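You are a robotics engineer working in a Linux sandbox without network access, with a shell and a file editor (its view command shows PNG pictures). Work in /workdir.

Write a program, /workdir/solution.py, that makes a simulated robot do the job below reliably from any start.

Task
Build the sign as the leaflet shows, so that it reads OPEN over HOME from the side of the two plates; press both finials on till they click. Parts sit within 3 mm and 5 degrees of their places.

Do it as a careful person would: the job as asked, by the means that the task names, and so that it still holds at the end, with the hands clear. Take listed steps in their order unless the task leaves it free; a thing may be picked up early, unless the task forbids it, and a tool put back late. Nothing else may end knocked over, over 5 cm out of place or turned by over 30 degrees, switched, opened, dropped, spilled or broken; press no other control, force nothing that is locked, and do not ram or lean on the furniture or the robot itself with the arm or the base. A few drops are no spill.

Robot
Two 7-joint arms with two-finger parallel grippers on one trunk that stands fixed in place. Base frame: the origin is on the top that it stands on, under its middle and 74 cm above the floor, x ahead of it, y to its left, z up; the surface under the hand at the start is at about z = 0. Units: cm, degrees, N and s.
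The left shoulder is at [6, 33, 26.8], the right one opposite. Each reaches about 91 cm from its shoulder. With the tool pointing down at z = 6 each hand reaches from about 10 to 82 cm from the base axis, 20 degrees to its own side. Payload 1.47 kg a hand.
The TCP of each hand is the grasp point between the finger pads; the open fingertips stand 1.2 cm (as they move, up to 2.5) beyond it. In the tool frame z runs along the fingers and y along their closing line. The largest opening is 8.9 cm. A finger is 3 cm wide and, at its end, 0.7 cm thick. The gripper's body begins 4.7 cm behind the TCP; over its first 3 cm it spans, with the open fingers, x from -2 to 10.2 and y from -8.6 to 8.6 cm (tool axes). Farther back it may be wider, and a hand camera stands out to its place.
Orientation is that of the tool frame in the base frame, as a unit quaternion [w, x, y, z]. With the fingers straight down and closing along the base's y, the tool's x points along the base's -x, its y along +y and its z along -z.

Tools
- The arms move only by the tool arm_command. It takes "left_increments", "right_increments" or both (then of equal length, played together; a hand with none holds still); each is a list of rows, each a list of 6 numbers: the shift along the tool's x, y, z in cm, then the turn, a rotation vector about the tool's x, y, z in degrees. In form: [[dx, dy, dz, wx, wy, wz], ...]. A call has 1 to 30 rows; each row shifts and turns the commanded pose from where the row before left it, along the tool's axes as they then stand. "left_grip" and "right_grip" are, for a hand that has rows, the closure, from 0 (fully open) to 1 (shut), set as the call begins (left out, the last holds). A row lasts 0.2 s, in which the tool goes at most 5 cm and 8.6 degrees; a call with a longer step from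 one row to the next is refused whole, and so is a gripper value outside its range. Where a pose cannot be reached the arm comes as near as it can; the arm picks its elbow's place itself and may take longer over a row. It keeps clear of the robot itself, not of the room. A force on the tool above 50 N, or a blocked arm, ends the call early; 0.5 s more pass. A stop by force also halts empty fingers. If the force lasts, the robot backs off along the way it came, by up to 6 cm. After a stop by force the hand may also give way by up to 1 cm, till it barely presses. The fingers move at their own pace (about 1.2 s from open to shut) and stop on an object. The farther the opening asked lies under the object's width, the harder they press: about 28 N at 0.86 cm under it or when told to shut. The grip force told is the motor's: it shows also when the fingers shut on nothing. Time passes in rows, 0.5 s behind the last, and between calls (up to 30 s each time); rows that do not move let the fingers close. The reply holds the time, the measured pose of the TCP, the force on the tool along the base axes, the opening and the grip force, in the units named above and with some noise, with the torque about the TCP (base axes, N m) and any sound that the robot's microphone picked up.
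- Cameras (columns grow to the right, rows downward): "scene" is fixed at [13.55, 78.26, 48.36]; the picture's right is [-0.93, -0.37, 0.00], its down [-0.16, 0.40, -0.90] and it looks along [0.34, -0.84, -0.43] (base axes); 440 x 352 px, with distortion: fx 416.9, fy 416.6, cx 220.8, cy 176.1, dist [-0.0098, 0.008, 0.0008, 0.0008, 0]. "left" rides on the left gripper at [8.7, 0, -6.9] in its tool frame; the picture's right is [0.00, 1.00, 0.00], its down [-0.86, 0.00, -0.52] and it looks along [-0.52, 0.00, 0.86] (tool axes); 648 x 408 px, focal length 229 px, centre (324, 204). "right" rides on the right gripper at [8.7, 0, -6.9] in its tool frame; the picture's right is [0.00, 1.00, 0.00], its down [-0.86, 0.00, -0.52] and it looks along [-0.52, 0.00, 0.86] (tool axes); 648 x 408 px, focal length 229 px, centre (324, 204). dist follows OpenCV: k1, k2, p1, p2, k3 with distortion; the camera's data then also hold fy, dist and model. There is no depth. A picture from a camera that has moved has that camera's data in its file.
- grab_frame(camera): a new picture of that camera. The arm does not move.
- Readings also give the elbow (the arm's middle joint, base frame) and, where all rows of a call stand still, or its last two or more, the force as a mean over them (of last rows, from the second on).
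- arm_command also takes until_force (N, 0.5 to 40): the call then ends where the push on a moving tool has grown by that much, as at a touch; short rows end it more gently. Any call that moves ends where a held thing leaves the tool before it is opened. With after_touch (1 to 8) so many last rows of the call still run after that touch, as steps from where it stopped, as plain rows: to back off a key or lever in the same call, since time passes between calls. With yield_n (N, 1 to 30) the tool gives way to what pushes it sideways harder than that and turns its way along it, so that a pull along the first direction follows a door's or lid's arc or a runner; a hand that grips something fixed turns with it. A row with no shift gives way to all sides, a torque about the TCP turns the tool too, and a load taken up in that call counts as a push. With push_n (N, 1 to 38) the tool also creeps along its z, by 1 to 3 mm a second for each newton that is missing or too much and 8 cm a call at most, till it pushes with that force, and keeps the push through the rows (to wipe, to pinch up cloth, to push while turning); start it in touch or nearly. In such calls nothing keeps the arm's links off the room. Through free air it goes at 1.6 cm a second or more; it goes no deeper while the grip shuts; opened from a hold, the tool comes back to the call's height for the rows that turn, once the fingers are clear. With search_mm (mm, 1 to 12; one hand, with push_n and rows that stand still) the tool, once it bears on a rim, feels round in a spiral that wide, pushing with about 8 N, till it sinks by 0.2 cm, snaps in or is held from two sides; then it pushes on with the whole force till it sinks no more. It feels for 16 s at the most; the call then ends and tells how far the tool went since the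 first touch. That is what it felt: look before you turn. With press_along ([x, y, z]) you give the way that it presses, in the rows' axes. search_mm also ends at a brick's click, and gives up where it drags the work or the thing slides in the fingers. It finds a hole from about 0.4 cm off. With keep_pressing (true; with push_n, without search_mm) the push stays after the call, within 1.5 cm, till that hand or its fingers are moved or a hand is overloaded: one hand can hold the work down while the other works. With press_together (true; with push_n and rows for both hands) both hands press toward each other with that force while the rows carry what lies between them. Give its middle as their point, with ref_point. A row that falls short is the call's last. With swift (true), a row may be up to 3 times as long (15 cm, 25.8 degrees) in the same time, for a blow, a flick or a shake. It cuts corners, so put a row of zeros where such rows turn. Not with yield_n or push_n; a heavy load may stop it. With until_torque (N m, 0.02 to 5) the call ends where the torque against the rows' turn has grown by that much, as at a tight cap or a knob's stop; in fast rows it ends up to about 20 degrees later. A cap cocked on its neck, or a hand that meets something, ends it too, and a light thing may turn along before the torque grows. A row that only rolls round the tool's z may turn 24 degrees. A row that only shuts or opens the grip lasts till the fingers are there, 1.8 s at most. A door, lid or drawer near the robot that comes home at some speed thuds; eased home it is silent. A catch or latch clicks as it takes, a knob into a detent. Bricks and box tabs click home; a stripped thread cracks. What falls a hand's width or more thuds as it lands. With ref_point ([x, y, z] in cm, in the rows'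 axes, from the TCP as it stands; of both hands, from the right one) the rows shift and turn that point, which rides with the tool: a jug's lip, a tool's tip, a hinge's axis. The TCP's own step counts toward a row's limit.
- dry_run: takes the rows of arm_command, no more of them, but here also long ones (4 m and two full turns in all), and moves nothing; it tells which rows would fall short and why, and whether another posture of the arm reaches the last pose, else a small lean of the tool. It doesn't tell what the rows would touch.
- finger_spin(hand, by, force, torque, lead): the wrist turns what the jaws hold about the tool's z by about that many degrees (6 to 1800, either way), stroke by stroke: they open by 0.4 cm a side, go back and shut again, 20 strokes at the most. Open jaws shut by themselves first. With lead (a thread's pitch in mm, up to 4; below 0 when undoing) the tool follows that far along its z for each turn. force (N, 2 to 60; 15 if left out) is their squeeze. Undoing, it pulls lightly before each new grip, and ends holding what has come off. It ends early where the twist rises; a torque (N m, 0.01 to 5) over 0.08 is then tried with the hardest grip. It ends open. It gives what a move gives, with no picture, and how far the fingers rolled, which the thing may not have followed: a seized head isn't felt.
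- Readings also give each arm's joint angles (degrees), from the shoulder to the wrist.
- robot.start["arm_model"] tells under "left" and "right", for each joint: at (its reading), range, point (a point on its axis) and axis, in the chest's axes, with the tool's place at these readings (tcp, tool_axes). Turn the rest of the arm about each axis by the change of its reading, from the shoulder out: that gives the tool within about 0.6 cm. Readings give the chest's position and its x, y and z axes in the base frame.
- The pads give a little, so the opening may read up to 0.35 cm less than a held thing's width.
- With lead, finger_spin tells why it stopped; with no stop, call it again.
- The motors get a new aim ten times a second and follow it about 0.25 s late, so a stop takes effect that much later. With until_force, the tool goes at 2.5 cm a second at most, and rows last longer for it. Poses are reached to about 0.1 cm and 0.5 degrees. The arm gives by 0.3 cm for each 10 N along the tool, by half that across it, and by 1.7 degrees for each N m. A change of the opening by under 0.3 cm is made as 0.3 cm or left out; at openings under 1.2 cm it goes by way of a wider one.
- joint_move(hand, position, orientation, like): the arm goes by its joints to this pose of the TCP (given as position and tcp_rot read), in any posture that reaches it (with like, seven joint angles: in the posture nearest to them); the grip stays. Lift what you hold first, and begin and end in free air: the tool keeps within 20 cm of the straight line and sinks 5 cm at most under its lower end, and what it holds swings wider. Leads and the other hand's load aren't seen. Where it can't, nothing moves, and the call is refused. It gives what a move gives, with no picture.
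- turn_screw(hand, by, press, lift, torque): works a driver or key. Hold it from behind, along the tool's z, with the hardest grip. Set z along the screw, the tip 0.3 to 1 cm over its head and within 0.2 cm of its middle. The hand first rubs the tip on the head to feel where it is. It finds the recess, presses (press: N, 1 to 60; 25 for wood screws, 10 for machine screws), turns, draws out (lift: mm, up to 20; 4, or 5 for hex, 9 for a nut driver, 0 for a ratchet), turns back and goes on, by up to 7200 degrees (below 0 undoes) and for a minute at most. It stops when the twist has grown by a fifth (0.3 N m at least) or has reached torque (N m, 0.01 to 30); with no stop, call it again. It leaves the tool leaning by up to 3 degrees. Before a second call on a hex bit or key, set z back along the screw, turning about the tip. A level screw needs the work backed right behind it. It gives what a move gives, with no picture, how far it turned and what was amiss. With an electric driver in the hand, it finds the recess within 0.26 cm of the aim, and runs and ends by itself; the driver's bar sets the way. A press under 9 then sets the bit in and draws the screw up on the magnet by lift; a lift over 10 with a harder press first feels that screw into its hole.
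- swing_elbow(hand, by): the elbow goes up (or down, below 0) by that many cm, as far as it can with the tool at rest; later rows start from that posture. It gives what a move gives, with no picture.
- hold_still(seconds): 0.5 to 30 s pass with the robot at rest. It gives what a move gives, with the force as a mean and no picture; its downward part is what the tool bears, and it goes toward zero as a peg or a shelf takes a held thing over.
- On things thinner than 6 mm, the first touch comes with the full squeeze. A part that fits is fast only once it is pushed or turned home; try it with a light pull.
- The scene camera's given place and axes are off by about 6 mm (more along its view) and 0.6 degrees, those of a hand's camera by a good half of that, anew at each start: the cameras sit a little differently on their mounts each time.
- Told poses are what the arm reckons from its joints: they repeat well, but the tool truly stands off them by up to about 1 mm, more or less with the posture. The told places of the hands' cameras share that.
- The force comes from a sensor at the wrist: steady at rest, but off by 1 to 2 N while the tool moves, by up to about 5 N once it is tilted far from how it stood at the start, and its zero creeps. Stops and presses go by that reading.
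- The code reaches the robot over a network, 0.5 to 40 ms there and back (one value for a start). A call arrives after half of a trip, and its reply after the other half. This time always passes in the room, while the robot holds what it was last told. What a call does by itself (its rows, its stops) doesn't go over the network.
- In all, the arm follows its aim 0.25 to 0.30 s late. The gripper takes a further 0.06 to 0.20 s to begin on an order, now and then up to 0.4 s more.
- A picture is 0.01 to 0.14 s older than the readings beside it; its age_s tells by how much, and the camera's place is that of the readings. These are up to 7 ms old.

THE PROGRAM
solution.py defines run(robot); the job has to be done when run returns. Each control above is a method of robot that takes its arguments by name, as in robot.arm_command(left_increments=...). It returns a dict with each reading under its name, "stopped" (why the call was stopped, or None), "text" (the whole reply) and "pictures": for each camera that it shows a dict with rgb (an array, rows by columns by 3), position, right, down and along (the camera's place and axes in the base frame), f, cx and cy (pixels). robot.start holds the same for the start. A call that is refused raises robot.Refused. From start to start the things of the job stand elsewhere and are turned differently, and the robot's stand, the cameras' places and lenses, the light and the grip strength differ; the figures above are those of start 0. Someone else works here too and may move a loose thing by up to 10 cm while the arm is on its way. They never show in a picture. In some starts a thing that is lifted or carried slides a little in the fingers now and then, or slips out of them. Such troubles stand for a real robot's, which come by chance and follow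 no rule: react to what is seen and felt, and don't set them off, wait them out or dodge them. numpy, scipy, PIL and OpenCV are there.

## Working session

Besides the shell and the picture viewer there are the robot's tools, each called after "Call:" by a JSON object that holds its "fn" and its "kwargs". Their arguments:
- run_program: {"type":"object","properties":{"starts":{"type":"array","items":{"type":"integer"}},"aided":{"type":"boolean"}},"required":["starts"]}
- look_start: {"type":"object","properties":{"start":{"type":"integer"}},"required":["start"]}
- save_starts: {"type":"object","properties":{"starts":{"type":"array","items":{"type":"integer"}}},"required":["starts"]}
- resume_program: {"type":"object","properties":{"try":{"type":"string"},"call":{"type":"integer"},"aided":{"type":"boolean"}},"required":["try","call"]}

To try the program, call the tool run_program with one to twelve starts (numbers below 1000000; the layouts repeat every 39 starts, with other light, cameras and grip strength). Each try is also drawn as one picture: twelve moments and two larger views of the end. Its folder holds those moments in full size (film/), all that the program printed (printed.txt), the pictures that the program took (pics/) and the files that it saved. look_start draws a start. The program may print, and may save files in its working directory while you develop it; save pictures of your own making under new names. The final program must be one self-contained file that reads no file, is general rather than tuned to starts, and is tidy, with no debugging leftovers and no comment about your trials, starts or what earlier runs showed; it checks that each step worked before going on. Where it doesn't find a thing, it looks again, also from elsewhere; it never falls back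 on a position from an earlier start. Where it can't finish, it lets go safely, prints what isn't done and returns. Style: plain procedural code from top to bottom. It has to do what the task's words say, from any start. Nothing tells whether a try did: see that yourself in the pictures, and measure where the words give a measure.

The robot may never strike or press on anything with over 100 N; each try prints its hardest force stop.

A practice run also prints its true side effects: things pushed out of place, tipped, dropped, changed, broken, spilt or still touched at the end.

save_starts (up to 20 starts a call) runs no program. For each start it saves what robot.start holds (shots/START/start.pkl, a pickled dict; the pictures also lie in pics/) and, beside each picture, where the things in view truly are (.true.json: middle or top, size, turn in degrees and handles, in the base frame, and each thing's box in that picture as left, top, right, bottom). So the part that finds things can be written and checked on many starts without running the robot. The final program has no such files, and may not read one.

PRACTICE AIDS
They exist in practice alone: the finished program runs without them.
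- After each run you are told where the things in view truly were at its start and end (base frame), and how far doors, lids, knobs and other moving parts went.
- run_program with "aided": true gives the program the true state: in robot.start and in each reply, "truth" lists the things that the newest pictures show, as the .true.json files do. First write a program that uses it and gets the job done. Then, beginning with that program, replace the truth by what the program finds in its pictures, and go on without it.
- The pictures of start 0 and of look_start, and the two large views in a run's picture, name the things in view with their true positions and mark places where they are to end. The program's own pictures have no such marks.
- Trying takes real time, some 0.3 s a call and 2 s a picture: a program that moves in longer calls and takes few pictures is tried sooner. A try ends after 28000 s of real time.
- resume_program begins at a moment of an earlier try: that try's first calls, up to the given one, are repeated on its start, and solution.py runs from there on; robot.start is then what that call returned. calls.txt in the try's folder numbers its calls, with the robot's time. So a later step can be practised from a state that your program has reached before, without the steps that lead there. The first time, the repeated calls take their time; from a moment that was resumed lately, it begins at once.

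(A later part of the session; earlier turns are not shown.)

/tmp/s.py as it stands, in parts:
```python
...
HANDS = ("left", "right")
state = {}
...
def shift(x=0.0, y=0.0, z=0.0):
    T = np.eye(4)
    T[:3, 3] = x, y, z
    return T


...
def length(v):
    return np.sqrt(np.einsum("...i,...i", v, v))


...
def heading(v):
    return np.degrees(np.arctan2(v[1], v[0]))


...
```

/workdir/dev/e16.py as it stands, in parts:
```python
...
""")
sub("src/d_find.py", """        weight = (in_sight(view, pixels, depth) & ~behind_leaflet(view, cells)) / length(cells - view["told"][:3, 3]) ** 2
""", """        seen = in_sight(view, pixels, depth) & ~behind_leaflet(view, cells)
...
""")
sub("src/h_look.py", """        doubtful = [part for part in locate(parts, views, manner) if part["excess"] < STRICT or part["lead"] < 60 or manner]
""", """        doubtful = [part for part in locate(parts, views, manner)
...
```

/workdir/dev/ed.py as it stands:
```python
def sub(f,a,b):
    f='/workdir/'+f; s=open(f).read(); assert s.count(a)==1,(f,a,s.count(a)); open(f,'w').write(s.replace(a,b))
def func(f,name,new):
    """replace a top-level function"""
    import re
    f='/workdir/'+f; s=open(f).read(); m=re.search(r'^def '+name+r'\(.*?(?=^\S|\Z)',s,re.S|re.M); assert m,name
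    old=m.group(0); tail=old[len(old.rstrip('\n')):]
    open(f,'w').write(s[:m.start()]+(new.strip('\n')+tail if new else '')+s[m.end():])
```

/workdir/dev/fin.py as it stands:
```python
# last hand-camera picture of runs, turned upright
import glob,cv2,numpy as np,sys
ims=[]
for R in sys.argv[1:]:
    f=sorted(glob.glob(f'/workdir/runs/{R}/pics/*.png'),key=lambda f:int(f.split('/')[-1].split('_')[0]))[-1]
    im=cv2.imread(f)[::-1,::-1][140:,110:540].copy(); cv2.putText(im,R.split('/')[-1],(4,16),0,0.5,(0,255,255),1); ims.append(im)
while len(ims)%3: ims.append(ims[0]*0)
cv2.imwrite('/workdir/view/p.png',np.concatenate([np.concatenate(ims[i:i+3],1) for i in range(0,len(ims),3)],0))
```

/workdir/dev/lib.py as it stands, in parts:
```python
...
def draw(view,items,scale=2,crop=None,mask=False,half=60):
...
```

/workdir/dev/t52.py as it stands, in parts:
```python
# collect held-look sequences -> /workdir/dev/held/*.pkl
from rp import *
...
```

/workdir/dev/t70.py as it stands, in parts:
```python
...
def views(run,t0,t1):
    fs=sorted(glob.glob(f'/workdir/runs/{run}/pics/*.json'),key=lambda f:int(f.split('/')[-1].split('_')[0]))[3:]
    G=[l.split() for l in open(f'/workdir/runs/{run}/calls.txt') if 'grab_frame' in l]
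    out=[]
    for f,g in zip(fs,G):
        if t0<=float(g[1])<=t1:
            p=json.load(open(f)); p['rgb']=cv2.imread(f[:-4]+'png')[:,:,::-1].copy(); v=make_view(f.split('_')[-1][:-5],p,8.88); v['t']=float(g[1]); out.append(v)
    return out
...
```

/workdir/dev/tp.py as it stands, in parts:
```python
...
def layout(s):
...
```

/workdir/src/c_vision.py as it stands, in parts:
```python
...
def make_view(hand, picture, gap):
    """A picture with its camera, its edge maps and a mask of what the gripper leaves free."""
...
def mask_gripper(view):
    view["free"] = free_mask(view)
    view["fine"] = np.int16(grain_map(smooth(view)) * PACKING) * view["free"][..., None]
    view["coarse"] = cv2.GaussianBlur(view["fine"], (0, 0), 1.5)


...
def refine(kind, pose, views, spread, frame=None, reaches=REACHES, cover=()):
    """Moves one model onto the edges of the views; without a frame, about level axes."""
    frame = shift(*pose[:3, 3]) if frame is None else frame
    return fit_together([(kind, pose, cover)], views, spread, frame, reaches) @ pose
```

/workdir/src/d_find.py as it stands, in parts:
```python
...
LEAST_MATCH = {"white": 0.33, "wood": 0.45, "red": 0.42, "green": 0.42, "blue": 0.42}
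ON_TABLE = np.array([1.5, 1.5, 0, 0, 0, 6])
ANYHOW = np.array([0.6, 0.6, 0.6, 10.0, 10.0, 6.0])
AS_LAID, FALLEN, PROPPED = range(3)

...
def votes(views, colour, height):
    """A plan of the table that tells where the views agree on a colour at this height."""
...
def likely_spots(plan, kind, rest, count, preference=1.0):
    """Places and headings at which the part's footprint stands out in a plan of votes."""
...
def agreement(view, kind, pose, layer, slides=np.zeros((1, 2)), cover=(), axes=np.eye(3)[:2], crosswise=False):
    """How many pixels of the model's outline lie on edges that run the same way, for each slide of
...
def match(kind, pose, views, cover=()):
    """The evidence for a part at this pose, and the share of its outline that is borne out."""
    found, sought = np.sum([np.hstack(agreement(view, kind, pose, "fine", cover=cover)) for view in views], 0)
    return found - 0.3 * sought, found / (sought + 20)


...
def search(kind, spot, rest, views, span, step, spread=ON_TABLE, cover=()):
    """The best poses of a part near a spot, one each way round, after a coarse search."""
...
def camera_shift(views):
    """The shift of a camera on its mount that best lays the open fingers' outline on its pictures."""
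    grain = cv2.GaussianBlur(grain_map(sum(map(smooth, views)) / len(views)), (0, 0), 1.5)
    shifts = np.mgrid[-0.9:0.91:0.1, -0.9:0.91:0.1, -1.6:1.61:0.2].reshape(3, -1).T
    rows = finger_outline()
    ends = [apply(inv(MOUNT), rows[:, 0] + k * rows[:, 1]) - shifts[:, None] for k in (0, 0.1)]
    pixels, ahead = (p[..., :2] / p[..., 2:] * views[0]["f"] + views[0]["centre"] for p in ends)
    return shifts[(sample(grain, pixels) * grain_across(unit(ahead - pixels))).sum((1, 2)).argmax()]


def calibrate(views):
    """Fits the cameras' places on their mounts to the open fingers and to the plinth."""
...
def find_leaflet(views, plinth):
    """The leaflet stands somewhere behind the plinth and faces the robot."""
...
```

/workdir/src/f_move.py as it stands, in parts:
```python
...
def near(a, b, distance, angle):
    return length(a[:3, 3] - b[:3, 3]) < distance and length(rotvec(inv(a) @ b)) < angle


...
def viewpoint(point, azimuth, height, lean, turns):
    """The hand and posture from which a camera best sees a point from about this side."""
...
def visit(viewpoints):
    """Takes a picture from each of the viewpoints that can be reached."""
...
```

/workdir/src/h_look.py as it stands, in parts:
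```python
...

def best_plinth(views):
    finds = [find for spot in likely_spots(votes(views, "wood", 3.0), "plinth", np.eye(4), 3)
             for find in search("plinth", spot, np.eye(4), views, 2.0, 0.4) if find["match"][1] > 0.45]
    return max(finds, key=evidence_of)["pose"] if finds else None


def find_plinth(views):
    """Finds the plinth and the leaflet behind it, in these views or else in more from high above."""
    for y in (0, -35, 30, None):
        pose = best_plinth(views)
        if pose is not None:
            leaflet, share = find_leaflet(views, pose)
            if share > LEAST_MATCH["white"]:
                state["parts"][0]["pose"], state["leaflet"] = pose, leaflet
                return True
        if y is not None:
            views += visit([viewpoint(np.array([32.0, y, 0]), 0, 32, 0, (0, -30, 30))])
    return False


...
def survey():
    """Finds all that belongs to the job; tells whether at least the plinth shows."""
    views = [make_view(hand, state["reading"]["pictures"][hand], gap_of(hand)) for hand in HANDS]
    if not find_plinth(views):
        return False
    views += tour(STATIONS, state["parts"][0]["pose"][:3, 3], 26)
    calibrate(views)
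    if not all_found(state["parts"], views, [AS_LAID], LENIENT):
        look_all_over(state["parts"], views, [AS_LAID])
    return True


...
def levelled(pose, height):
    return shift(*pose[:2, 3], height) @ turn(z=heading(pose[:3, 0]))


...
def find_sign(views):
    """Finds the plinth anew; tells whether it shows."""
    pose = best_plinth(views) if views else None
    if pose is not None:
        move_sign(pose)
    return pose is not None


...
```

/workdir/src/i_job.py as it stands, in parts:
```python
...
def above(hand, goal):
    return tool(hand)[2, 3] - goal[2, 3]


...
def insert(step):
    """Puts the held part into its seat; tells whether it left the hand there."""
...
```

```bash
cd /workdir && sed -n 1,209p src/c_vision.py; ls shots | tr '\n' ' '
```

```text
# ---------------------------------------------------------------- pictures

MOUNT = shift(8.663, 0, -6.855) @ turn(y=-31.13) @ turn(z=90)
PACKING = np.float32(4096)  # Maps are kept as 16-bit numbers, scaled by this.


def camera_of(view):
    return view["told"] @ state["camera_error"][view["hand"]]


def project(view, points):
    """Pixel places and depths of points."""
    camera = camera_of(view)
    p = (points - camera[:3, 3]) @ camera[:3, :3]
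    return p[..., :2] / np.maximum(p[..., 2:], 0.1) * view["f"] + view["centre"], p[..., 2]


def sample(image, pixels, mode=cv2.INTER_LINEAR):
    flat = pixels.reshape(-1, 2)
    padded = np.zeros((len(flat) // 256 + 1, 256, 2), np.float32)
    padded.reshape(-1, 2)[:len(flat)] = flat
    values = cv2.remap(image, padded, None, mode).reshape(-1, *image.shape[2:])
    values = values[:len(flat)].reshape(pixels.shape[:-1] + image.shape[2:])
    return values / PACKING if image.dtype == np.int16 else values


def smooth(view):
    return cv2.GaussianBlur(np.float32(view["rgb"]), (0, 0), 0.7)


def make_view(hand, picture, gap):
    """A picture with its camera, its edge maps and a mask of what the gripper leaves free."""
    told = np.eye(4)
    told[:3, :3] = Rotation.from_matrix(np.c_[picture["right"], picture["down"], picture["along"]]).as_matrix()
    told[:3, 3] = picture["position"]
    view = {"hand": hand, "told": told, "tool": told @ inv(MOUNT), "gap": gap, "f": picture["f"],
            "centre": np.array([picture["cx"], picture["cy"]]) - 0.5, "rgb": picture["rgb"], "colours": {}}
    view["linear"] = np.int16(cv2.GaussianBlur(np.float32(picture["rgb"] / 128) ** 2.2, (0, 0), 0.7) * PACKING)
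    mask_gripper(view)
    return view


def mask_gripper(view):
    view["free"] = free_mask(view)
    view["fine"] = np.int16(grain_map(smooth(view)) * PACKING) * view["free"][..., None]
    view["coarse"] = cv2.GaussianBlur(view["fine"], (0, 0), 1.5)


def grain_map(image):
    """Per pixel a vector as long as the edge there is clear, at twice the angle of its gradient."""
    light = cv2.blur(image.mean(2), (5, 5))[..., None] + 25
    gx, gy = (cv2.Sobel(image, -1, *order, scale=1 / 8) / light for order in ((1, 0), (0, 1)))
    double = np.dstack([(gx * gx - gy * gy).sum(2), (2 * gx * gy).sum(2)])
    power = length(double)[..., None]
    return double / (power + max(0.03 ** 2, 4 * np.median(power[::3, ::3])))


def grain_across(along):
    """The grain that edges with these directions in the picture have."""
    dx, dy = along[..., 0], along[..., 1]
    return np.stack([dy * dy - dx * dx, -2 * dx * dy], -1)


def free_mask(view):
    mask = np.ones(view["rgb"].shape[:2], np.uint8)
    for points in gripper_hulls(view["gap"]):
        pixels, _ = project(view, apply(view["tool"], points))
        cv2.fillConvexPoly(mask, cv2.convexHull(np.int32(np.round(pixels))), 0)
    mask[[0, -1]] = mask[:, [0, -1]] = 0
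    return cv2.erode(mask, np.ones((7, 7), np.uint8))


def in_sight(view, pixels, depth):
    return (sample(view["free"], pixels, cv2.INTER_NEAREST) > 0) & (depth > 3)


# ---------------------------------------------------------------- the gripper's shape

# Straight edges of an open finger's outline, in tool axes.
FINGER_EDGES = np.array([[(1.52, 5.13, 1.03), (1.52, 4.64, 1.03)], [(1.52, 5.2, 0.85), (1.51, 5.22, -0.49)],
                         [(0.72, 5.9, -0.12), (0.71, 5.92, -2.36)], [(1.12, 4.43, 1.01), (-1.03, 4.45, 1.05)],
                         [(-1.4, 4.43, 0.78), (-1.43, 4.44, -2.41)], [(0.61, 6.7, -3.46), (0.6, 7.44, -4.18)]])


def fingertip(gap):
    """How far the fingertips stand beyond the TCP at this opening."""
    return np.interp(gap, (0, 1.8, 3.6, 5.3, 7, 8.9), (2.45, 2.5, 2.43, 2.23, 1.85, 1.22))


def corners(xs, ys, zs):
    return np.array([(x, y, z) for x in xs for y in ys for z in zs], float)


def gripper_hulls(gap):
    """Convex pieces of the fingers, their links and the body, in tool axes."""
    g, tip = gap / 2, fingertip(gap)
    hulls = [np.r_[corners((-2.2, 2.2), (-5.2, 5.2), (-4.7,)), corners((-3, 3), (-5.3, 5.3), (-9,))]]
    for side in (1, -1):
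        pad = np.r_[corners((-1.55, 1.55), (g, g + 0.7), (tip,)),
                    corners((-1.55, 1.55), (g, g + 1.4), (tip - 1, tip - 4))]
        link = np.r_[corners((-1.5, 1.5), (g + 0.3, g + 1.5), (tip - 3.7, tip - 5.3)),
                     corners((-1.5, 1.5), (1.2,), (-4.7,))]
        knuckle = np.r_[corners((-0.7, 0.7), (g + 1.4,), (tip - 4, tip - 5.5)),
                        corners((-0.7, 0.7), (g + 4.95,), (tip - 6.6, tip - 7.4)),
                        corners((-0.7, 0.7), (4.5,), (-7.5,))]
        hulls += [piece * (1, side, 1) for piece in (pad, link, knuckle)]
    return hulls


# ---------------------------------------------------------------- fitting models to edges

REACHES = (4, 3, 2, 2, 1.5)  # How many pixels away edges are sought, round by round.


def find_edges(view, points, directions, reach, masked=True):
    """For model edge points: the distance to the picture's edge, how that changes as the
    point moves, and a weight. Points that aren't in sight are left out."""
    pixels, depth = project(view, points)
    along = project(view, points + 0.02 * directions)[0] - pixels
    seen = length(along) * depth > 0.004 * view["f"]
    if masked:
        seen &= in_sight(view, pixels, depth)
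    points, pixels, along = points[seen], pixels[seen], unit(along[seen])
    if not len(points):
        return points, np.zeros(0), points, np.zeros(0)
    normal = along[:, ::-1] * (1, -1)
    offsets = np.arange(-reach - 1, reach + 1.01, 0.5)
    line = pixels[:, None] + offsets[:, None] * normal[:, None]
    profile = sum(sample(view["linear"], line + k * along[:, None]) for k in (-1, 0, 1)) / 3
    slope = length(profile[:, 2:] - profile[:, :-2]) / (profile.mean((1, 2))[:, None] + 0.1)
    middle, before, after, offsets = slope[:, 1:-1], slope[:, :-2], slope[:, 2:], offsets[2:-2]
    strength = middle / (middle + 0.08) * ((middle >= before) & (middle > after))
    best = np.arange(len(points)), (strength * np.exp(-(offsets / reach) ** 2)).argmax(1)
    bend = np.minimum(before[best] - 2 * middle[best] + after[best], -1e-9)
    distance = offsets[best[1]] + np.clip(0.25 * (before[best] - after[best]) / bend, -0.25, 0.25)
    rate = np.stack([((project(view, points + 0.01 * axis)[0] - pixels) * normal).sum(1) * 100
                     for axis in np.eye(3)], 1)
    return points, distance, rate, strength[best] ** 2


def hidden(points, eye, obstacles):
    covered = np.zeros(len(points), bool)
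    for pose, half, radius in obstacles:
        start = apply(inv(pose), eye)
        sides = np.array([-1, 1])[:, None, None] * (half + radius + 0.1)
        shares = (sides - start) / (apply(inv(pose), points) - start + 1e-9)
        enters, leaves = shares.min(0).max(1), shares.max(0).min(1)
        covered |= (enters < np.minimum(leaves, 1)) & (leaves > 0)
    return covered


def seen_outline(view, kind, pose, cover=()):
    """A part's outline in base axes, without what the obstacles in cover hide."""
    eye = camera_of(view)[:3, 3]
    points, directions = outline(kind, apply(inv(pose), eye))
    points = apply(pose, points)
    seen = ~hidden(points, eye, cover)
    return points[seen], directions[seen] @ pose[:3, :3].T


def model_edges(view, kind, pose, reach, cover=()):
    return find_edges(view, *seen_outline(view, kind, pose, cover), reach)


def finger_outline():
    return np.concatenate([edge(a * (1, side, 1), b * (1, side, 1), UP, UP, 0.25)
                           for a, b in FINGER_EDGES for side in (1, -1)])


def finger_edges(view, reach):
    rows = finger_outline()
    return find_edges(view, apply(view["tool"], rows[:, 0]), rows[:, 1] @ view["tool"][:3, :3].T, reach, False)


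def rates_for(frame, points, rate):
    """How the pixel distances change with a shift and a turn about the frame's own axes."""
    rate = rate @ frame[:3, :3]
    return np.c_[rate, np.radians(np.cross(apply(inv(frame), points), rate))]


def solve(rates, distance, weight, reach, spread, so_far):
    """One robust least-squares step; spread tells how far each unknown may go from its start."""
    prior = 1 / np.maximum(spread, 1e-4) ** 2
    step = np.zeros(len(prior))
    for scale in (reach / 2, reach / 4):
        w = weight / (1 + ((distance - rates @ step) / max(scale, 0.5)) ** 2)
        step = np.linalg.solve(rates.T * w @ rates + np.diag(prior), rates.T @ (w * distance) - prior * so_far)
    return step


def fit_together(models, views, spread, frame, reaches):
    """The motion that lays models (kind, pose, cover) on the edges of the views. It shifts and
    turns about the axes of frame by about as much as spread says."""
    total = np.zeros(6)
    for reach in reaches:
        motion = frame @ twist(total) @ inv(frame)
        found = [model_edges(view, kind, motion @ pose, reach, cover) for view in views for kind, pose, cover in models]
        points, distance, rate, weight = (np.concatenate(column) for column in zip(*found))
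        total += solve(rates_for(moved(frame, frame[:3, :3] @ total[:3]), points, rate),
                       distance, weight, reach, spread, total)
    return frame @ twist(total) @ inv(frame)


def refine(kind, pose, views, spread, frame=None, reaches=REACHES, cover=()):
    """Moves one model onto the edges of the views; without a frame, about level axes."""
    frame = shift(*pose[:3, 3]) if frame is None else frame
    return fit_together([(kind, pose, cover)], views, spread, frame, reaches) @ pose

0 1 10 11 12 122 13 14 15 16 17 18 19 2 20 200 201 202 203 204 205 206 207 208 209 21 210 211 212 213 214 215 216 217 218 22 23 24 25 26 27 28 29 3 30 31 32 33 34 35 36 37 38 4 5 6 7 8 9 
```

```bash
cd /workdir && export OMP_NUM_THREADS=1 OPENBLAS_NUM_THREADS=1 && cat > dev/t83.py <<'E'
from t70 import *
import re,os
def fresh(n):
    st=load(f'/workdir/shots/{n%39}/start.pkl')
    kinds = ["plinth", "rail", "day", "time", "post", "post", "finial", "finial", *"HOMEOPEN"]
    state.update(robot=None, reading=st, arm_model=st["arm_model"], chest=np.array(st["chest position"]), leaflet=None, sides=(-44, 46),
             parts=[{"kind": kind, "pose": None, "traces": [],"shoved_from":[]} for kind in kinds], seated=[],
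             load=None, missed=[], clicks=0, dice=np.random.default_rng(0), aimed=dict.fromkeys(HANDS, np.eye(4)),
             camera_error=dict.fromkeys(HANDS, np.eye(4)), bias=dict.fromkeys(HANDS, np.zeros(3)))
def dirs():
    D={}
    for d in sorted(glob.glob('/workdir/runs/0*_start*'))+glob.glob('/workdir/shots/*'):
        if os.path.exists(d+'/pics/000_left.png') and (d.startswith('/workdir/shots') or int(d.split('/')[-1][:3])>=20): D[int(re.findall(r'\d+$',d)[0])]=d
    return dict(sorted(D.items()))
def first_views(d):
    if os.path.exists(d+'/start.pkl'):
        st=load(d+'/start.pkl'); return [make_view(h,st['pictures'][h],8.88) for h in HANDS]
    V=[]
    for h in HANDS:
        f=f'{d}/pics/000_{h}.json'; p=json.load(open(f)); p['rgb']=cv2.imread(f[:-4]+'png')[:,:,::-1].copy(); V.append(make_view(h,p,8.88))
    return V
if __name__=='__main__':
    k=int(sys.argv[1])
    for n,d in list(dirs().items())[k::2]:
        fresh(n); V=first_views(d); T=dict(layout(n)[0])['plinth']
        finds=sorted([f for s in likely_spots(votes(V,'wood',3.0),'plinth',np.eye(4),3) for f in search('plinth',s,np.eye(4),V,2.0,0.4)],key=evidence_of,reverse=True)
        def each(f):
            m=[np.hstack(agreement(v,'plinth',refine('plinth',f['pose'],[v],ON_TABLE,reaches=(8,6,4,3,2)),'fine')) for v in V]; a,b=np.sum(m,0); return a/(b+20)
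        good=[f for f in finds if near(f['pose'],T,2.0,10)]; bad=[f for f in finds if not near(f['pose'],T,2.0,10)]
        l,sh=find_leaflet(V,T)
        m=[np.hstack(agreement(v,'leaflet',refine('leaflet',l,[v],ON_TABLE,reaches=(8,6,4,3,2)),'fine')) for v in V]; a,b=np.sum(m,0)
        print(n,'true %.2f %.2f'%((good[0]['match'][1],each(good[0])) if good else (0,0)),'false %.2f %.2f'%(max(f['match'][1] for f in bad),max(each(f) for f in bad)),'first',bool(good) and finds[0] is good[0],'leaflet %.2f %.2f'%(sh,a/(b+20)),flush=True)
E
cd dev && (timeout 560 python3 t83.py 0 > /tmp/p0.txt 2>&1 & timeout 560 python3 t83.py 1 > /tmp/p1.txt 2>&1; wait); cat /tmp/p0.txt /tmp/p1.txt | wc -l; echo lowest true; cat /tmp/p0.txt /tmp/p1.txt | sort -k3 -n | head -14; echo highest false; cat /tmp/p0.txt /tmp/p1.txt | sort -k7 -n | tail -6; echo lowest leaflet;  cat /tmp/p0.txt /tmp/p1.txt | sort -k11 -n | head -10
```

```text
134
lowest true
120 true 0.36 0.53 false 0.50 0.52 first False leaflet 0.86 0.90
122 true 0.39 0.44 false 0.24 0.25 first True leaflet 0.60 0.71
67 true 0.45 0.87 false 0.29 0.50 first True leaflet 0.77 0.83
84 true 0.47 0.94 false 0.25 0.36 first True leaflet 0.83 0.87
59 true 0.48 0.81 false 0.30 0.40 first True leaflet 0.66 0.75
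97 true 0.48 0.52 false 0.32 0.50 first True leaflet 0.67 0.73
201 true 0.50 0.91 false 0.33 0.48 first True leaflet 0.85 0.90
68 true 0.50 0.53 false 0.27 0.33 first True leaflet 0.65 0.78
65 true 0.53 0.92 false 0.32 0.48 first True leaflet 0.73 0.84
81 true 0.53 0.61 false 0.34 0.48 first True leaflet 0.76 0.82
103 true 0.54 0.91 false 0.37 0.55 first True leaflet 0.82 0.91
104 true 0.54 0.60 false 0.27 0.37 first True leaflet 0.76 0.79
116 true 0.54 0.86 false 0.27 0.43 first True leaflet 0.67 0.86
19 true 0.54 0.60 false 0.31 0.34 first True leaflet 0.66 0.80
highest false
207 true 0.61 0.93 false 0.32 0.51 first True leaflet 0.61 0.93
92 true 0.72 0.93 false 0.40 0.51 first True leaflet 0.69 0.88
120 true 0.36 0.53 false 0.50 0.52 first False leaflet 0.86 0.90
124 true 0.70 0.92 false 0.36 0.52 first True leaflet 0.80 0.87
17 true 0.90 0.93 false 0.49 0.52 first True leaflet 0.90 0.93
103 true 0.54 0.91 false 0.37 0.55 first True leaflet 0.82 0.91
lowest leaflet
206 true 0.55 0.87 false 0.32 0.40 first True leaflet 0.50 0.71
13 true 0.70 0.89 false 0.37 0.43 first True leaflet 0.55 0.76
63 true 0.73 0.89 false 0.38 0.39 first True leaflet 0.55 0.83
216 true 0.77 0.78 false 0.41 0.44 first True leaflet 0.57 0.73
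26 true 0.57 0.65 false 0.37 0.45 first True leaflet 0.59 0.74
107 true 0.74 0.90 false 0.41 0.47 first True leaflet 0.60 0.85
121 true 0.74 0.93 false 0.33 0.38 first True leaflet 0.60 0.76
122 true 0.39 0.44 false 0.24 0.25 first True leaflet 0.60 0.71
27 true 0.71 0.86 false 0.35 0.43 first True leaflet 0.60 0.70
207 true 0.61 0.93 false 0.32 0.51 first True leaflet 0.61 0.93
```

```bash
cd /workdir && export OMP_NUM_THREADS=1 OPENBLAS_NUM_THREADS=1 && cat > dev/t84.py <<'E'
from t83 import *
D=dirs(); ims=[]
for n in (120,122,97,68):
    fresh(n); V=first_views(D[n]); T=dict(layout(n)[0])['plinth']
    print(n,'truth',T[:2,3],heading(T[:3,0]),[camera_shift([v]) for v in V])
    finds=sorted([f for s in likely_spots(votes(V,'wood',3.0),'plinth',np.eye(4),3) for f in search('plinth',s,np.eye(4),V,2.0,0.4)],key=evidence_of,reverse=True)
    print('  joint',[(f['pose'][:2,3].round(1),round(heading(f['pose'][:3,0])),round(f['match'][1],2)) for f in finds[:3]])
    s=likely_spots(votes(V,'wood',3.0),'plinth',np.eye(4),3)[0]
    for v in V:
        for sp in (ON_TABLE,np.array([1.5,1.5,0.6,0.5,0.5,6])):
            print('  single',[(f['pose'][:3,3].round(1),round(heading(f['pose'][:3,0])),round(f['match'][1],2)) for f in search('plinth',s,np.eye(4),[v],2.0,0.4,sp)])
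        ims.append(draw(v,[('plinth',T)],1)[:260])
cv2.imwrite('/workdir/view/p.png',np.concatenate([np.concatenate(ims[i:i+2],1) for i in range(0,len(ims),2)],0))
E
cd dev && python3 t84.py
```

```text
120 truth [31.7  1.1] -89.00000000000001 [array([ 0. ,  0. , -0.2]), array([-0.1,  0.2, -0.4])]
  joint [(array([34.8,  1. ]), 91, 0.5), (array([32.5,  0.8]), -86, 0.36), (array([ 65.1, -53.2]), 89, 0.27)]
  single [(array([ 49.5, -44.5,   0. ]), 172, 0.0), (array([ 49.5, -44.5,   0. ]), -8, 0.0)]
  single [(array([ 49.5, -44.5,   0. ]), 172, 0.0), (array([ 49.5, -44.5,   0. ]), -8, 0.0)]
  single [(array([ 52.7, -40.2,   0. ]), -179, 0.22), (array([ 53.2, -43.1,   0. ]), 0, 0.08)]
  single [(array([ 52.6, -39.9,   0.4]), -179, 0.21), (array([ 53.1, -43. ,   0.2]), 0, 0.09)]
122 truth [33.7 -2.2] -94.0 [array([-0.1,  0.3, -1. ]), array([ 0.2,  0.1, -1. ])]
  joint [(array([33.6, -1.5]), -94, 0.39), (array([ 53.5, -44.6]), 180, 0.24), (array([ 53.5, -47.6]), 0, 0.1)]
  single [(array([33.6, -1.5, -0. ]), -94, 0.67), (array([33.5, -1.3, -0. ]), 85, 0.37)]
  single [(array([33.7, -2.2, -1.1]), -94, 0.96), (array([33.6, -1.3, -0.4]), 86, 0.4)]
  single [(array([34.3, -2.9, -0. ]), -94, 0.57), (array([35.6, -3.6, -0. ]), 83, 0.23)]
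  single [(array([34.2, -2.6, -1. ]), -94, 0.95), (array([35.6, -3.4, -0.2]), 83, 0.25)]
97 truth [ 36.9 -25.3] -92.99999999999999 [array([ 0. , -0.1, -0.8]), array([ 0.1, -0.1,  0.4])]
  joint [(array([ 37.5, -25. ]), -93, 0.48), (array([ 40.1, -25.1]), 87, 0.32), (array([ 48.6, -67.9]), 180, 0.21)]
  single [(array([ 37.5, -24.6,  -0. ]), -93, 0.72), (array([ 38.8, -25.1,   0. ]), 87, 0.34)]
  single [(array([ 37.4, -25.1,  -0.9]), -93, 0.95), (array([ 38.9, -25. ,   0.5]), 87, 0.33)]
  single [(array([ 36.9, -25.1,   0. ]), -93, 0.78), (array([ 40.1, -25.4,   0. ]), 87, 0.48)]
  single [(array([ 36.9, -25.3,   0.5]), -93, 0.94), (array([ 40.1, -25.5,   0.5]), 87, 0.61)]
68 truth [37.5  3.5] 89.00000000000001 [array([ 0.1, -0.3, -0.8]), array([-0.1,  0.2,  0.6])]
  joint [(array([38. ,  3.9]), 89, 0.5), (array([37.9, -8.5]), 89, 0.27), (array([37.,  4.]), -91, 0.27)]
  single [(array([38. ,  3.9, -0. ]), 89, 0.82), (array([36.8,  4.1, -0. ]), -91, 0.34)]
  single [(array([38.1,  3.5, -0.5]), 89, 0.95), (array([36.9,  4. , -0.4]), -91, 0.35)]
  single [(array([37.1,  3.9,  0. ]), 89, 0.9), (array([37.2,  3.7, -0. ]), -91, 0.31)]
  single [(array([37.1,  3.7,  0.3]), 89, 0.93), (array([37.1,  3.7,  0.4]), -91, 0.39)]
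```

View /workdir/view/p.png

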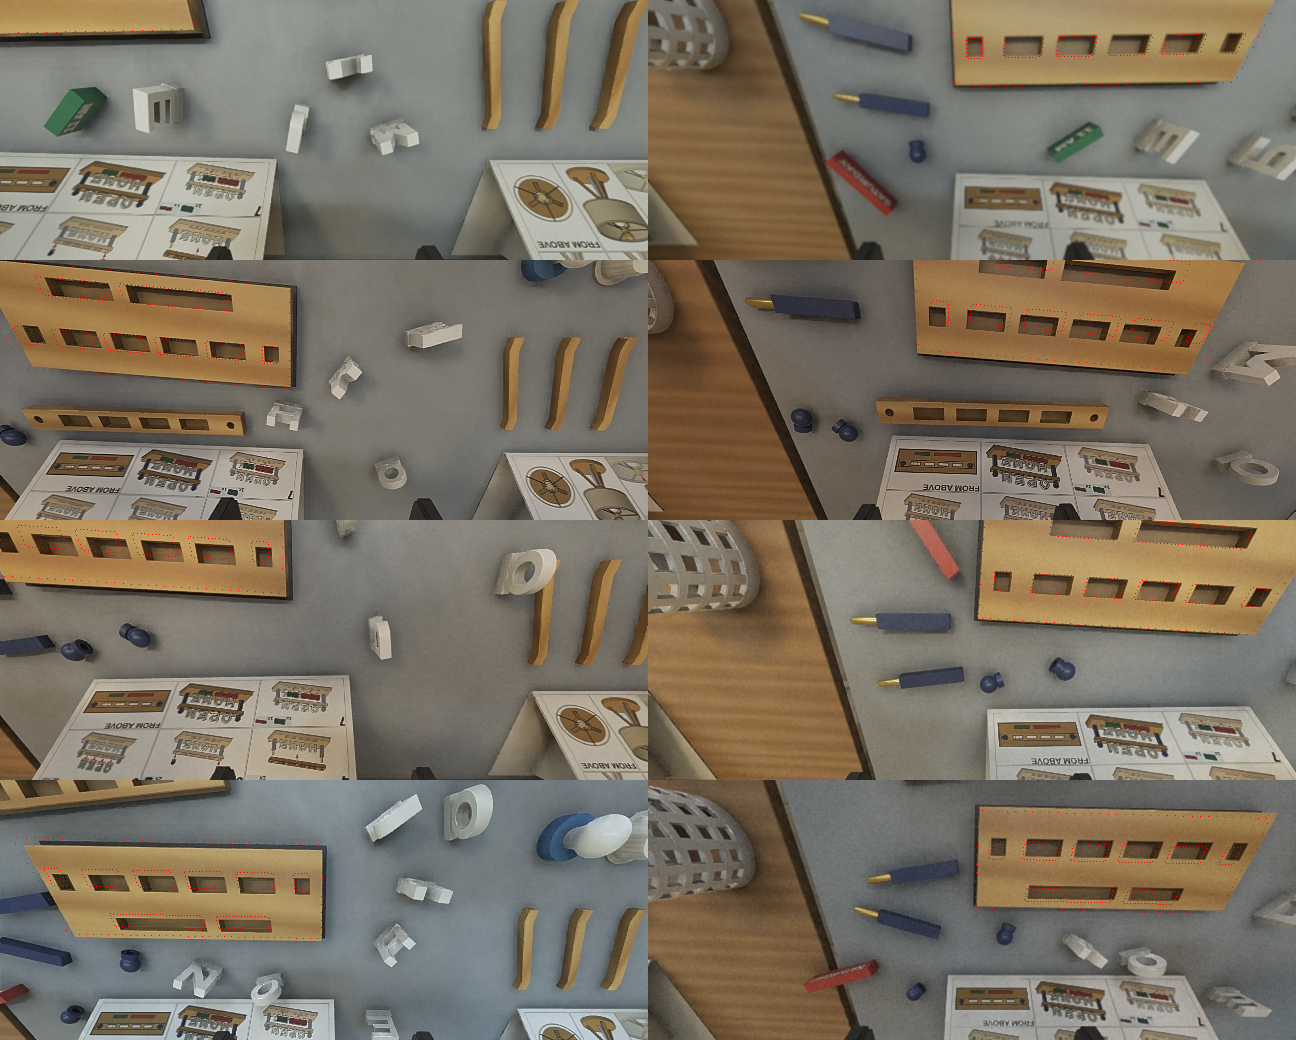

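```bash
cd /workdir && export OMP_NUM_THREADS=1 OPENBLAS_NUM_THREADS=1 && cat > dev/t85.py <<'E'
from t83 import *
k=int(sys.argv[1]); ROUGH=np.array([1.5,1.5,0.6,0.5,0.5,6])
for n,d in list(dirs().items())[k::2]:
    fresh(n); V=first_views(d); T=dict(layout(n)[0])['plinth']
    S=[camera_shift([v]) for v in V]
    for v,s in zip(V,S): state['camera_error'][v['hand']]=shift(*s); mask_gripper(v)
    spots=likely_spots(votes(V,'wood',3.0),'plinth',np.eye(4),3)
    finds=sorted([f for s in spots for v in V for f in search('plinth',s,np.eye(4),[v],2.0,0.4,ROUGH)],key=evidence_of,reverse=True)
    good=[f for f in finds if near(f['pose'],T,1.5,5)]; far=[f for f in finds if length(f['pose'][:3,3]-T[:3,3])>16]; mid=[f for f in finds if not any(f is g for g in good+far)]
    top=lambda F:'%d %.2f'%F[0]['match'] if F else '0 0'
    l,sh=find_leaflet(V,T)
    print(n,'true',top(good),'mid',top(mid),'far',top(far),'%.2f'%max([f['match'][1] for f in far],default=0),'err %.2f'%(length((good[0]['pose']-T)[:2,3]) if good else 9),'leaflet %.2f'%sh,'shift %.1f %.1f %.1f'%tuple(abs(np.array(S)).max(0)),flush=True)
E
cd dev && (timeout 570 python3 t85.py 0 > /tmp/p0.txt 2>&1 & timeout 570 python3 t85.py 1 > /tmp/p1.txt 2>&1; wait); cat /tmp/p0.txt /tmp/p1.txt > /tmp/p.txt; wc -l < /tmp/p.txt; for c in "3 -n" "4 -n" "7 -rn" "9 -rn" "11 -rn" "13 -rn" "15 -n" "17 -rn" "18 -rn" "19 -rn"; do set -- $c; echo "col $1"; sort -k$1,$1 $2 /tmp/p.txt | head -4; done
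```

```text
134
col 3
61 true 0 0 mid 173 0.54 far 0 0.00 0.20 err 9.00 leaflet 0.90 shift 0.6 0.3 0.4
120 true 277 0.62 mid 414 0.64 far 2 0.29 0.29 err 0.17 leaflet 0.94 shift 0.1 0.2 0.4
22 true 355 0.86 mid 108 0.45 far 0 0.00 0.18 err 0.10 leaflet 0.88 shift 0.2 0.1 0.4
100 true 372 0.86 mid 124 0.47 far 0 0.00 0.20 err 0.29 leaflet 0.89 shift 0.1 0.1 0.4
col 4
61 true 0 0 mid 173 0.54 far 0 0.00 0.20 err 9.00 leaflet 0.90 shift 0.6 0.3 0.4
120 true 277 0.62 mid 414 0.64 far 2 0.29 0.29 err 0.17 leaflet 0.94 shift 0.1 0.2 0.4
100 true 372 0.86 mid 124 0.47 far 0 0.00 0.20 err 0.29 leaflet 0.89 shift 0.1 0.1 0.4
22 true 355 0.86 mid 108 0.45 far 0 0.00 0.18 err 0.10 leaflet 0.88 shift 0.2 0.1 0.4
col 7
11 true 798 0.96 mid 263 0.74 far 0 0.00 0.19 err 0.43 leaflet 0.84 shift 0.2 0.2 0.4
92 true 713 0.94 mid 223 0.70 far 0 0 0.00 err 0.24 leaflet 0.84 shift 0.2 0.1 0.2
17 true 720 0.94 mid 260 0.70 far 0 0 0.00 err 0.18 leaflet 0.93 shift 0.1 0.4 0.6
201 true 588 0.90 mid 207 0.69 far -2 0.26 0.26 err 0.24 leaflet 0.93 shift 0.3 0.5 0.2
col 9
114 true 807 0.94 mid 108 0.39 far 36 0.36 0.36 err 0.16 leaflet 0.81 shift 0.2 0.4 1.0
125 true 547 0.90 mid 163 0.48 far 27 0.46 0.46 err 0.21 leaflet 0.90 shift 0.4 0.1 0.2
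86 true 512 0.87 mid 127 0.44 far 11 0.35 0.35 err 0.14 leaflet 0.84 shift 0.2 0.2 0.6
66 true 837 0.94 mid 139 0.40 far 9 0.33 0.33 err 0.16 leaflet 0.71 shift 0.0 0.2 0.0
col 11
125 true 547 0.90 mid 163 0.48 far 27 0.46 0.46 err 0.21 leaflet 0.90 shift 0.4 0.1 0.2
114 true 807 0.94 mid 108 0.39 far 36 0.36 0.36 err 0.16 leaflet 0.81 shift 0.2 0.4 1.0
86 true 512 0.87 mid 127 0.44 far 11 0.35 0.35 err 0.14 leaflet 0.84 shift 0.2 0.2 0.6
66 true 837 0.94 mid 139 0.40 far 9 0.33 0.33 err 0.16 leaflet 0.71 shift 0.0 0.2 0.0
col 13
61 true 0 0 mid 173 0.54 far 0 0.00 0.20 err 9.00 leaflet 0.90 shift 0.6 0.3 0.4
106 true 461 0.88 mid 165 0.56 far 0 0.00 0.10 err 0.47 leaflet 0.92 shift 0.1 0.5 0.4
11 true 798 0.96 mid 263 0.74 far 0 0.00 0.19 err 0.43 leaflet 0.84 shift 0.2 0.2 0.4
9 true 618 0.92 mid 130 0.43 far 0 0 0.00 err 0.42 leaflet 0.82 shift 0.3 0.2 0.8
col 15
59 true 838 0.95 mid 149 0.41 far 0 0 0.00 err 0.23 leaflet 0.63 shift 0.3 0.4 0.6
216 true 429 0.93 mid 109 0.40 far 0 0.00 0.22 err 0.29 leaflet 0.64 shift 0.5 0.2 0.4
21 true 398 0.93 mid 70 0.40 far 0 0.00 0.25 err 0.19 leaflet 0.68 shift 0.5 0.1 0.6
26 true 727 0.93 mid 241 0.63 far 0 0 0.00 err 0.26 leaflet 0.68 shift 0.2 0.7 0.4
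col 17
61 true 0 0 mid 173 0.54 far 0 0.00 0.20 err 9.00 leaflet 0.90 shift 0.6 0.3 0.4
75 true 581 0.90 mid 141 0.45 far 0 0 0.00 err 0.12 leaflet 0.83 shift 0.5 0.3 0.6
72 true 815 0.94 mid 261 0.58 far 0 0 0.00 err 0.12 leaflet 0.87 shift 0.5 0.1 0.2
216 true 429 0.93 mid 109 0.40 far 0 0.00 0.22 err 0.29 leaflet 0.64 shift 0.5 0.2 0.4
col 18
26 true 727 0.93 mid 241 0.63 far 0 0 0.00 err 0.26 leaflet 0.68 shift 0.2 0.7 0.4
62 true 852 0.95 mid 193 0.47 far 0 0.00 0.21 err 0.34 leaflet 0.91 shift 0.2 0.6 0.4
101 true 721 0.94 mid 149 0.43 far 0 0.00 0.24 err 0.21 leaflet 0.88 shift 0.2 0.6 0.2
77 true 828 0.96 mid 177 0.45 far 0 0 0.00 err 0.26 leaflet 0.69 shift 0.4 0.5 0.4
col 19
19 true 757 0.94 mid 251 0.67 far 0 0 0.00 err 0.31 leaflet 0.91 shift 0.3 0.4 1.2
58 true 714 0.93 mid 139 0.44 far 1 0.10 0.19 err 0.01 leaflet 0.79 shift 0.1 0.2 1.0
213 true 858 0.95 mid 260 0.58 far 0 0 0.00 err 0.06 leaflet 0.93 shift 0.1 0.3 1.0
205 true 598 0.93 mid 140 0.44 far 0 0 0.00 err 0.35 leaflet 0.83 shift 0.2 0.3 1.0
```

```bash
cd /workdir/dev && cat > /tmp/e2.py <<'E'
import sys; sys.path.insert(0,'/workdir/dev')
from ed import *
func("src/h_look.py","best_plinth",'''def best_plinth(views, least):
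    """The pose of the plinth by the view that tells most, if that bears out this share of it. Each view
    is fitted by itself and with some play in height, as the cameras may be off their given places."""
    finds = [find for spot in likely_spots(votes(views, "wood", 3.0), "plinth", np.eye(4), 3) for view in views
             for find in search("plinth", spot, np.eye(4), [view], 2.0, 0.4, NEAR_TABLE) if find["match"][1] > least]
    return levelled(max(finds, key=evidence_of)["pose"], 0) if finds else None
''')
func("src/h_look.py","find_plinth",'''def find_plinth(views):
    """Finds the plinth and the leaflet behind it, in these views or else in more from high above."""
    for y, least in ((0, 0.8), (-35, 0.8), (30, 0.65), (None, LEAST_MATCH["wood"])):
        pose = best_plinth(views, least)
        if pose is not None:
            leaflet, share = find_leaflet(views, pose)
            if share > LEAST_MATCH["white"]:
                state["parts"][0]["pose"], state["leaflet"] = pose, leaflet
                return True
        if y is not None:
            views += visit([viewpoint(np.array([32.0, y, 0]), 0, 32, 0, (0, -30, 30))])
    return False
''')
sub("src/h_look.py",'''best_plinth(views) if views else None''','''best_plinth(views, LEAST_MATCH["wood"]) if views else None''')
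sub("src/h_look.py",'''for hand in HANDS]
    if not find_plinth(views):''','''for hand in HANDS]
    state["camera_error"] = {view["hand"]: shift(*camera_shift([view])) for view in views}
    if not find_plinth(views):''')
sub("src/d_find.py",'''ON_TABLE = np.array([1.5, 1.5, 0, 0, 0, 6])
''','''ON_TABLE = np.array([1.5, 1.5, 0, 0, 0, 6])
NEAR_TABLE = np.array([1.5, 1.5, 0.6, 0.5, 0.5, 6])
''')
sub("src/d_find.py","-1.6:1.61:0.2]","-2:2.01:0.2]")
E
python3 /tmp/e2.py; cat > t86.py <<'E'
from t83 import *
k=int(sys.argv[1]); lo=int(sys.argv[2]); hi=int(sys.argv[3])
D={int(d.split('start')[-1]):d for d in sorted(glob.glob('/workdir/runs/0[34]*_start*')) if os.path.exists(d+'/pics/000_left.png')}
for n,d in [x for x in sorted(D.items()) if lo<=x[0]<hi][k::2]:
    fresh(n); V=first_views(d); T=dict(layout(n)[0])['plinth']; t=time.time()
    state["camera_error"] = {view["hand"]: shift(*camera_shift([view])) for view in V}
    p=best_plinth(V,0.8); more=views(d.split('/')[-1],0,60)[:12]; sure=p is not None
    if len(more)<10: print(n,'short',sure); continue
    if p is None: p=best_plinth(V+more[:2],0.45)
    state['parts'][0]['pose']=p; state['leaflet']=find_leaflet(V,p)[0]; V+=more
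    calibrate(V); p=state['parts'][0]['pose']
    sh=[match('plinth',p,[v for v in V if v['hand']==h])[1] for h in HANDS]
    print(n,sure,'err %.2f %.1f'%(length((p-T)[:3,3]),abs((heading(p[:3,0])-heading(T[:3,0])+180)%360-180)),'share %.2f'%min(sh),'t %.0f'%(time.time()-t),flush=True)
E
export OMP_NUM_THREADS=1 OPENBLAS_NUM_THREADS=1; (timeout 570 python3 t86.py 0 0 200 > /tmp/p0.txt 2>&1 & timeout 570 python3 t86.py 1 0 200 > /tmp/p1.txt 2>&1; wait); cat /tmp/p0.txt /tmp/p1.txt > /tmp/p.txt; wc -l < /tmp/p.txt; grep -v "True err" /tmp/p.txt | head; for c in "4 -rn" "5 -rn" "7 -n"; do set -- $c; echo "col $1"; grep err /tmp/p.txt | sort -k$1,$1 $2 | head -4; done
```

```text
88
120 False err 0.06 0.3 share 0.93 t 10
122 short True
79 short True
col 4
106 True err 0.22 0.4 share 0.93 t 8
124 True err 0.21 0.4 share 0.89 t 10
92 True err 0.19 0.4 share 0.93 t 9
85 True err 0.19 0.3 share 0.90 t 8
col 5
121 True err 0.08 0.7 share 0.92 t 8
82 True err 0.03 0.5 share 0.92 t 8
80 True err 0.08 0.5 share 0.93 t 8
74 True err 0.14 0.5 share 0.75 t 8
col 7
74 True err 0.14 0.5 share 0.75 t 8
100 True err 0.19 0.0 share 0.77 t 8
119 True err 0.04 0.4 share 0.83 t 8
126 True err 0.10 0.1 share 0.85 t 10
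```

```bash
cd /workdir; ls -la --time-style=full-iso runs/047_start120/calls.txt runs/046_start20/calls.txt runs/045_start13/calls.txt runs/044_start111/calls.txt; export OMP_NUM_THREADS=1; python3 dev/fin.py 047_start120 047_start121 047_start123 047_start124 047_start125 047_start126 047_start127 047_start128 047_start129; python3 dev/tl.py 047_start120 047_start121 047_start123 047_start124 047_start125 047_start126 047_start127 047_start128 047_start129 | cut -c1-220
```

```text
-rw-r--r-- 1 agent agent 10849 1970-01-01 00:00:00.000000000 +0000 runs/044_start111/calls.txt
-rw-r--r-- 1 agent agent  9261 1970-01-01 00:00:00.000000000 +0000 runs/045_start13/calls.txt
-rw-r--r-- 1 agent agent 13621 1970-01-01 00:00:00.000000000 +0000 runs/046_start20/calls.txt
-rw-r--r-- 1 agent agent 13024 1970-01-01 00:00:00.000000000 +0000 runs/047_start120/calls.txt
047_start120 147 pics 1072.2 s t628[ 27. -24.  21.]
047_start121 134 pics 868.8 s 
047_start123 147 pics 973.4 s t386[ 27. -42.  22.] t491[ 26. -13.  22.]
047_start124 150 pics 989.4 s 
047_start125 156 pics 926.8 s t208[32.  8. 22.] t433[ 42. -28.  22.]
047_start126 143 pics 918.1 s 
047_start127 136 pics 914.1 s 
047_start128 149 pics 1038.3 s t542[ 50. -21.  22.]
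047_start129 153 pics 1035.5 s t416[ 40. -29.  22.]
```

View /workdir/view/p.png

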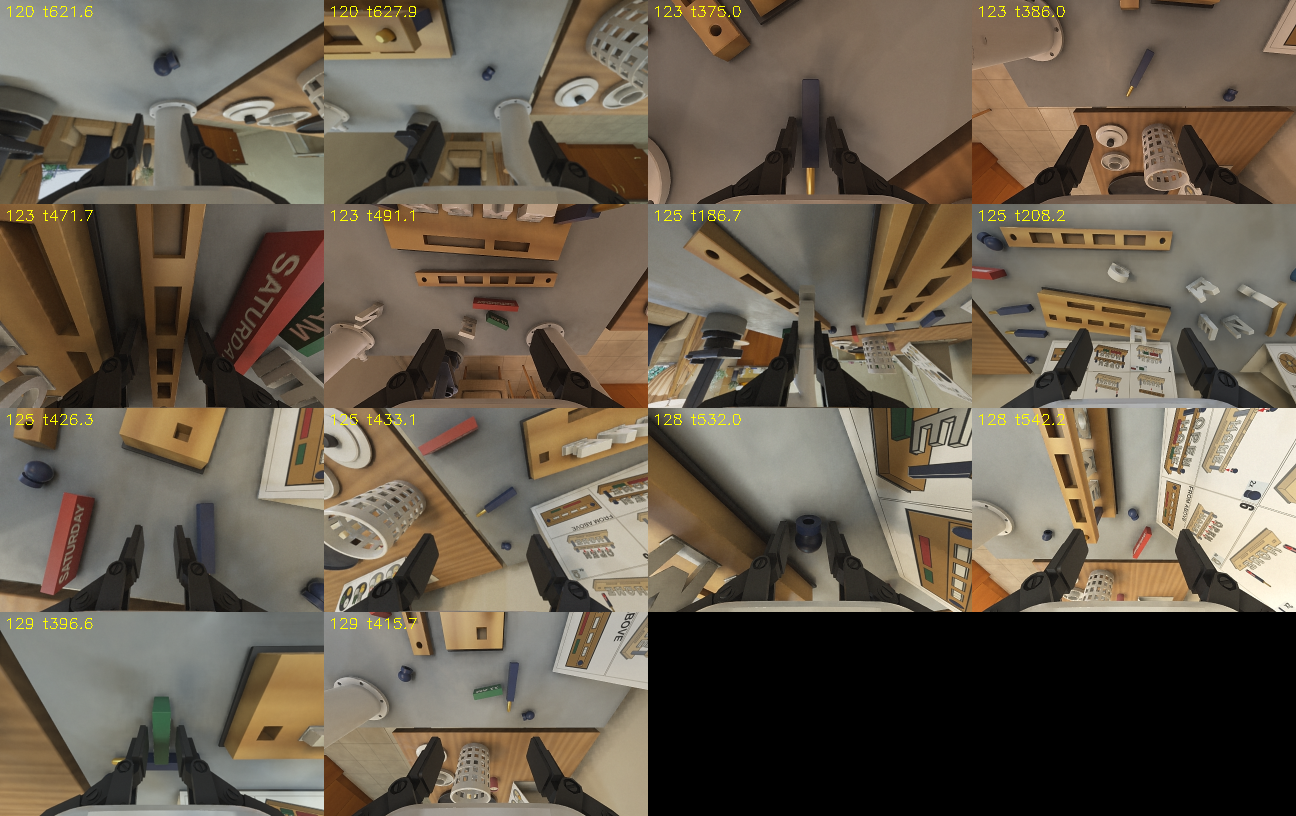

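```bash
cd /workdir; export OMP_NUM_THREADS=1; python3 dev/fin.py 047_start120 047_start121 047_start123 047_start124 047_start125 047_start126 047_start127 047_start128 047_start129
```

```text
(no output)
```

View /workdir/view/p.png

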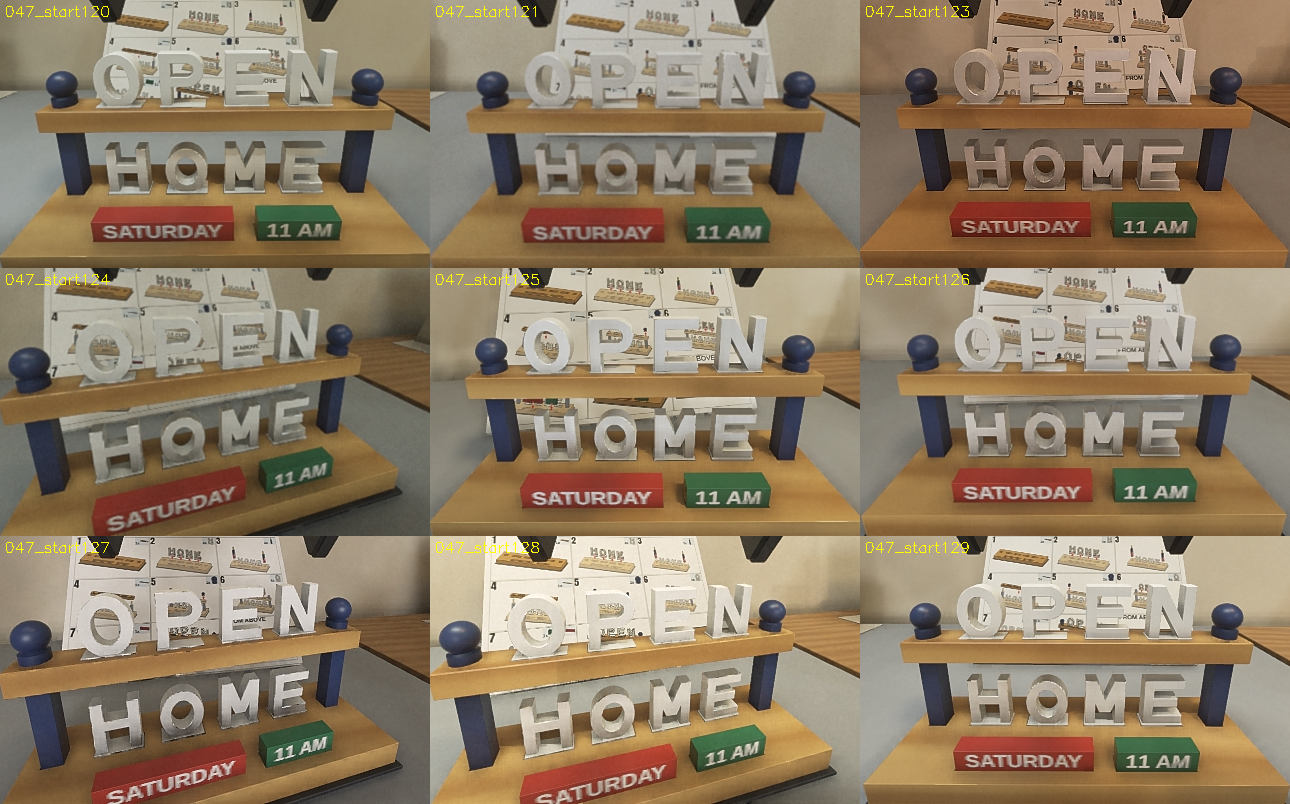

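```bash
cd /workdir && cat > dev/tidy.py <<'E'
import ast,re
s=open('/workdir/solution.py').read()
t=ast.parse(s)
names=[n.name for n in t.body if isinstance(n,ast.FunctionDef)]
for n in t.body:
    if isinstance(n,ast.Assign):
        for x in ast.walk(n.targets[0]):
            if isinstance(x,ast.Name): names.append(x.id)
    if isinstance(n,(ast.Import,ast.ImportFrom)): names+=[a.asname or a.name for a in n.names]
print('unused',[n for n in names if len(re.findall(r'\b'+n+r'\b',s))<2])
print('dups',[n for n in set(names) if names.count(n)>1])
print('long',[i+1 for i,l in enumerate(s.split('\n')) if len(l)>120], 'lines',s.count('\n'))
print([l for l in s.split('\n') if 'print(' in l or 'open(' in l or 'truth' in l])
E
cat src/*.py > solution.py && python3 dev/tidy.py; md5sum solution.py; cp -r src src_bak14
```

```text
unused []
dups []
long [] lines 2314
['    print("Not done: " + ", ".join(each["kind"] for each in undone) if undone else "The sign is built.")']
de922bad059cd6b23fa234e4d424b537  solution.py
```

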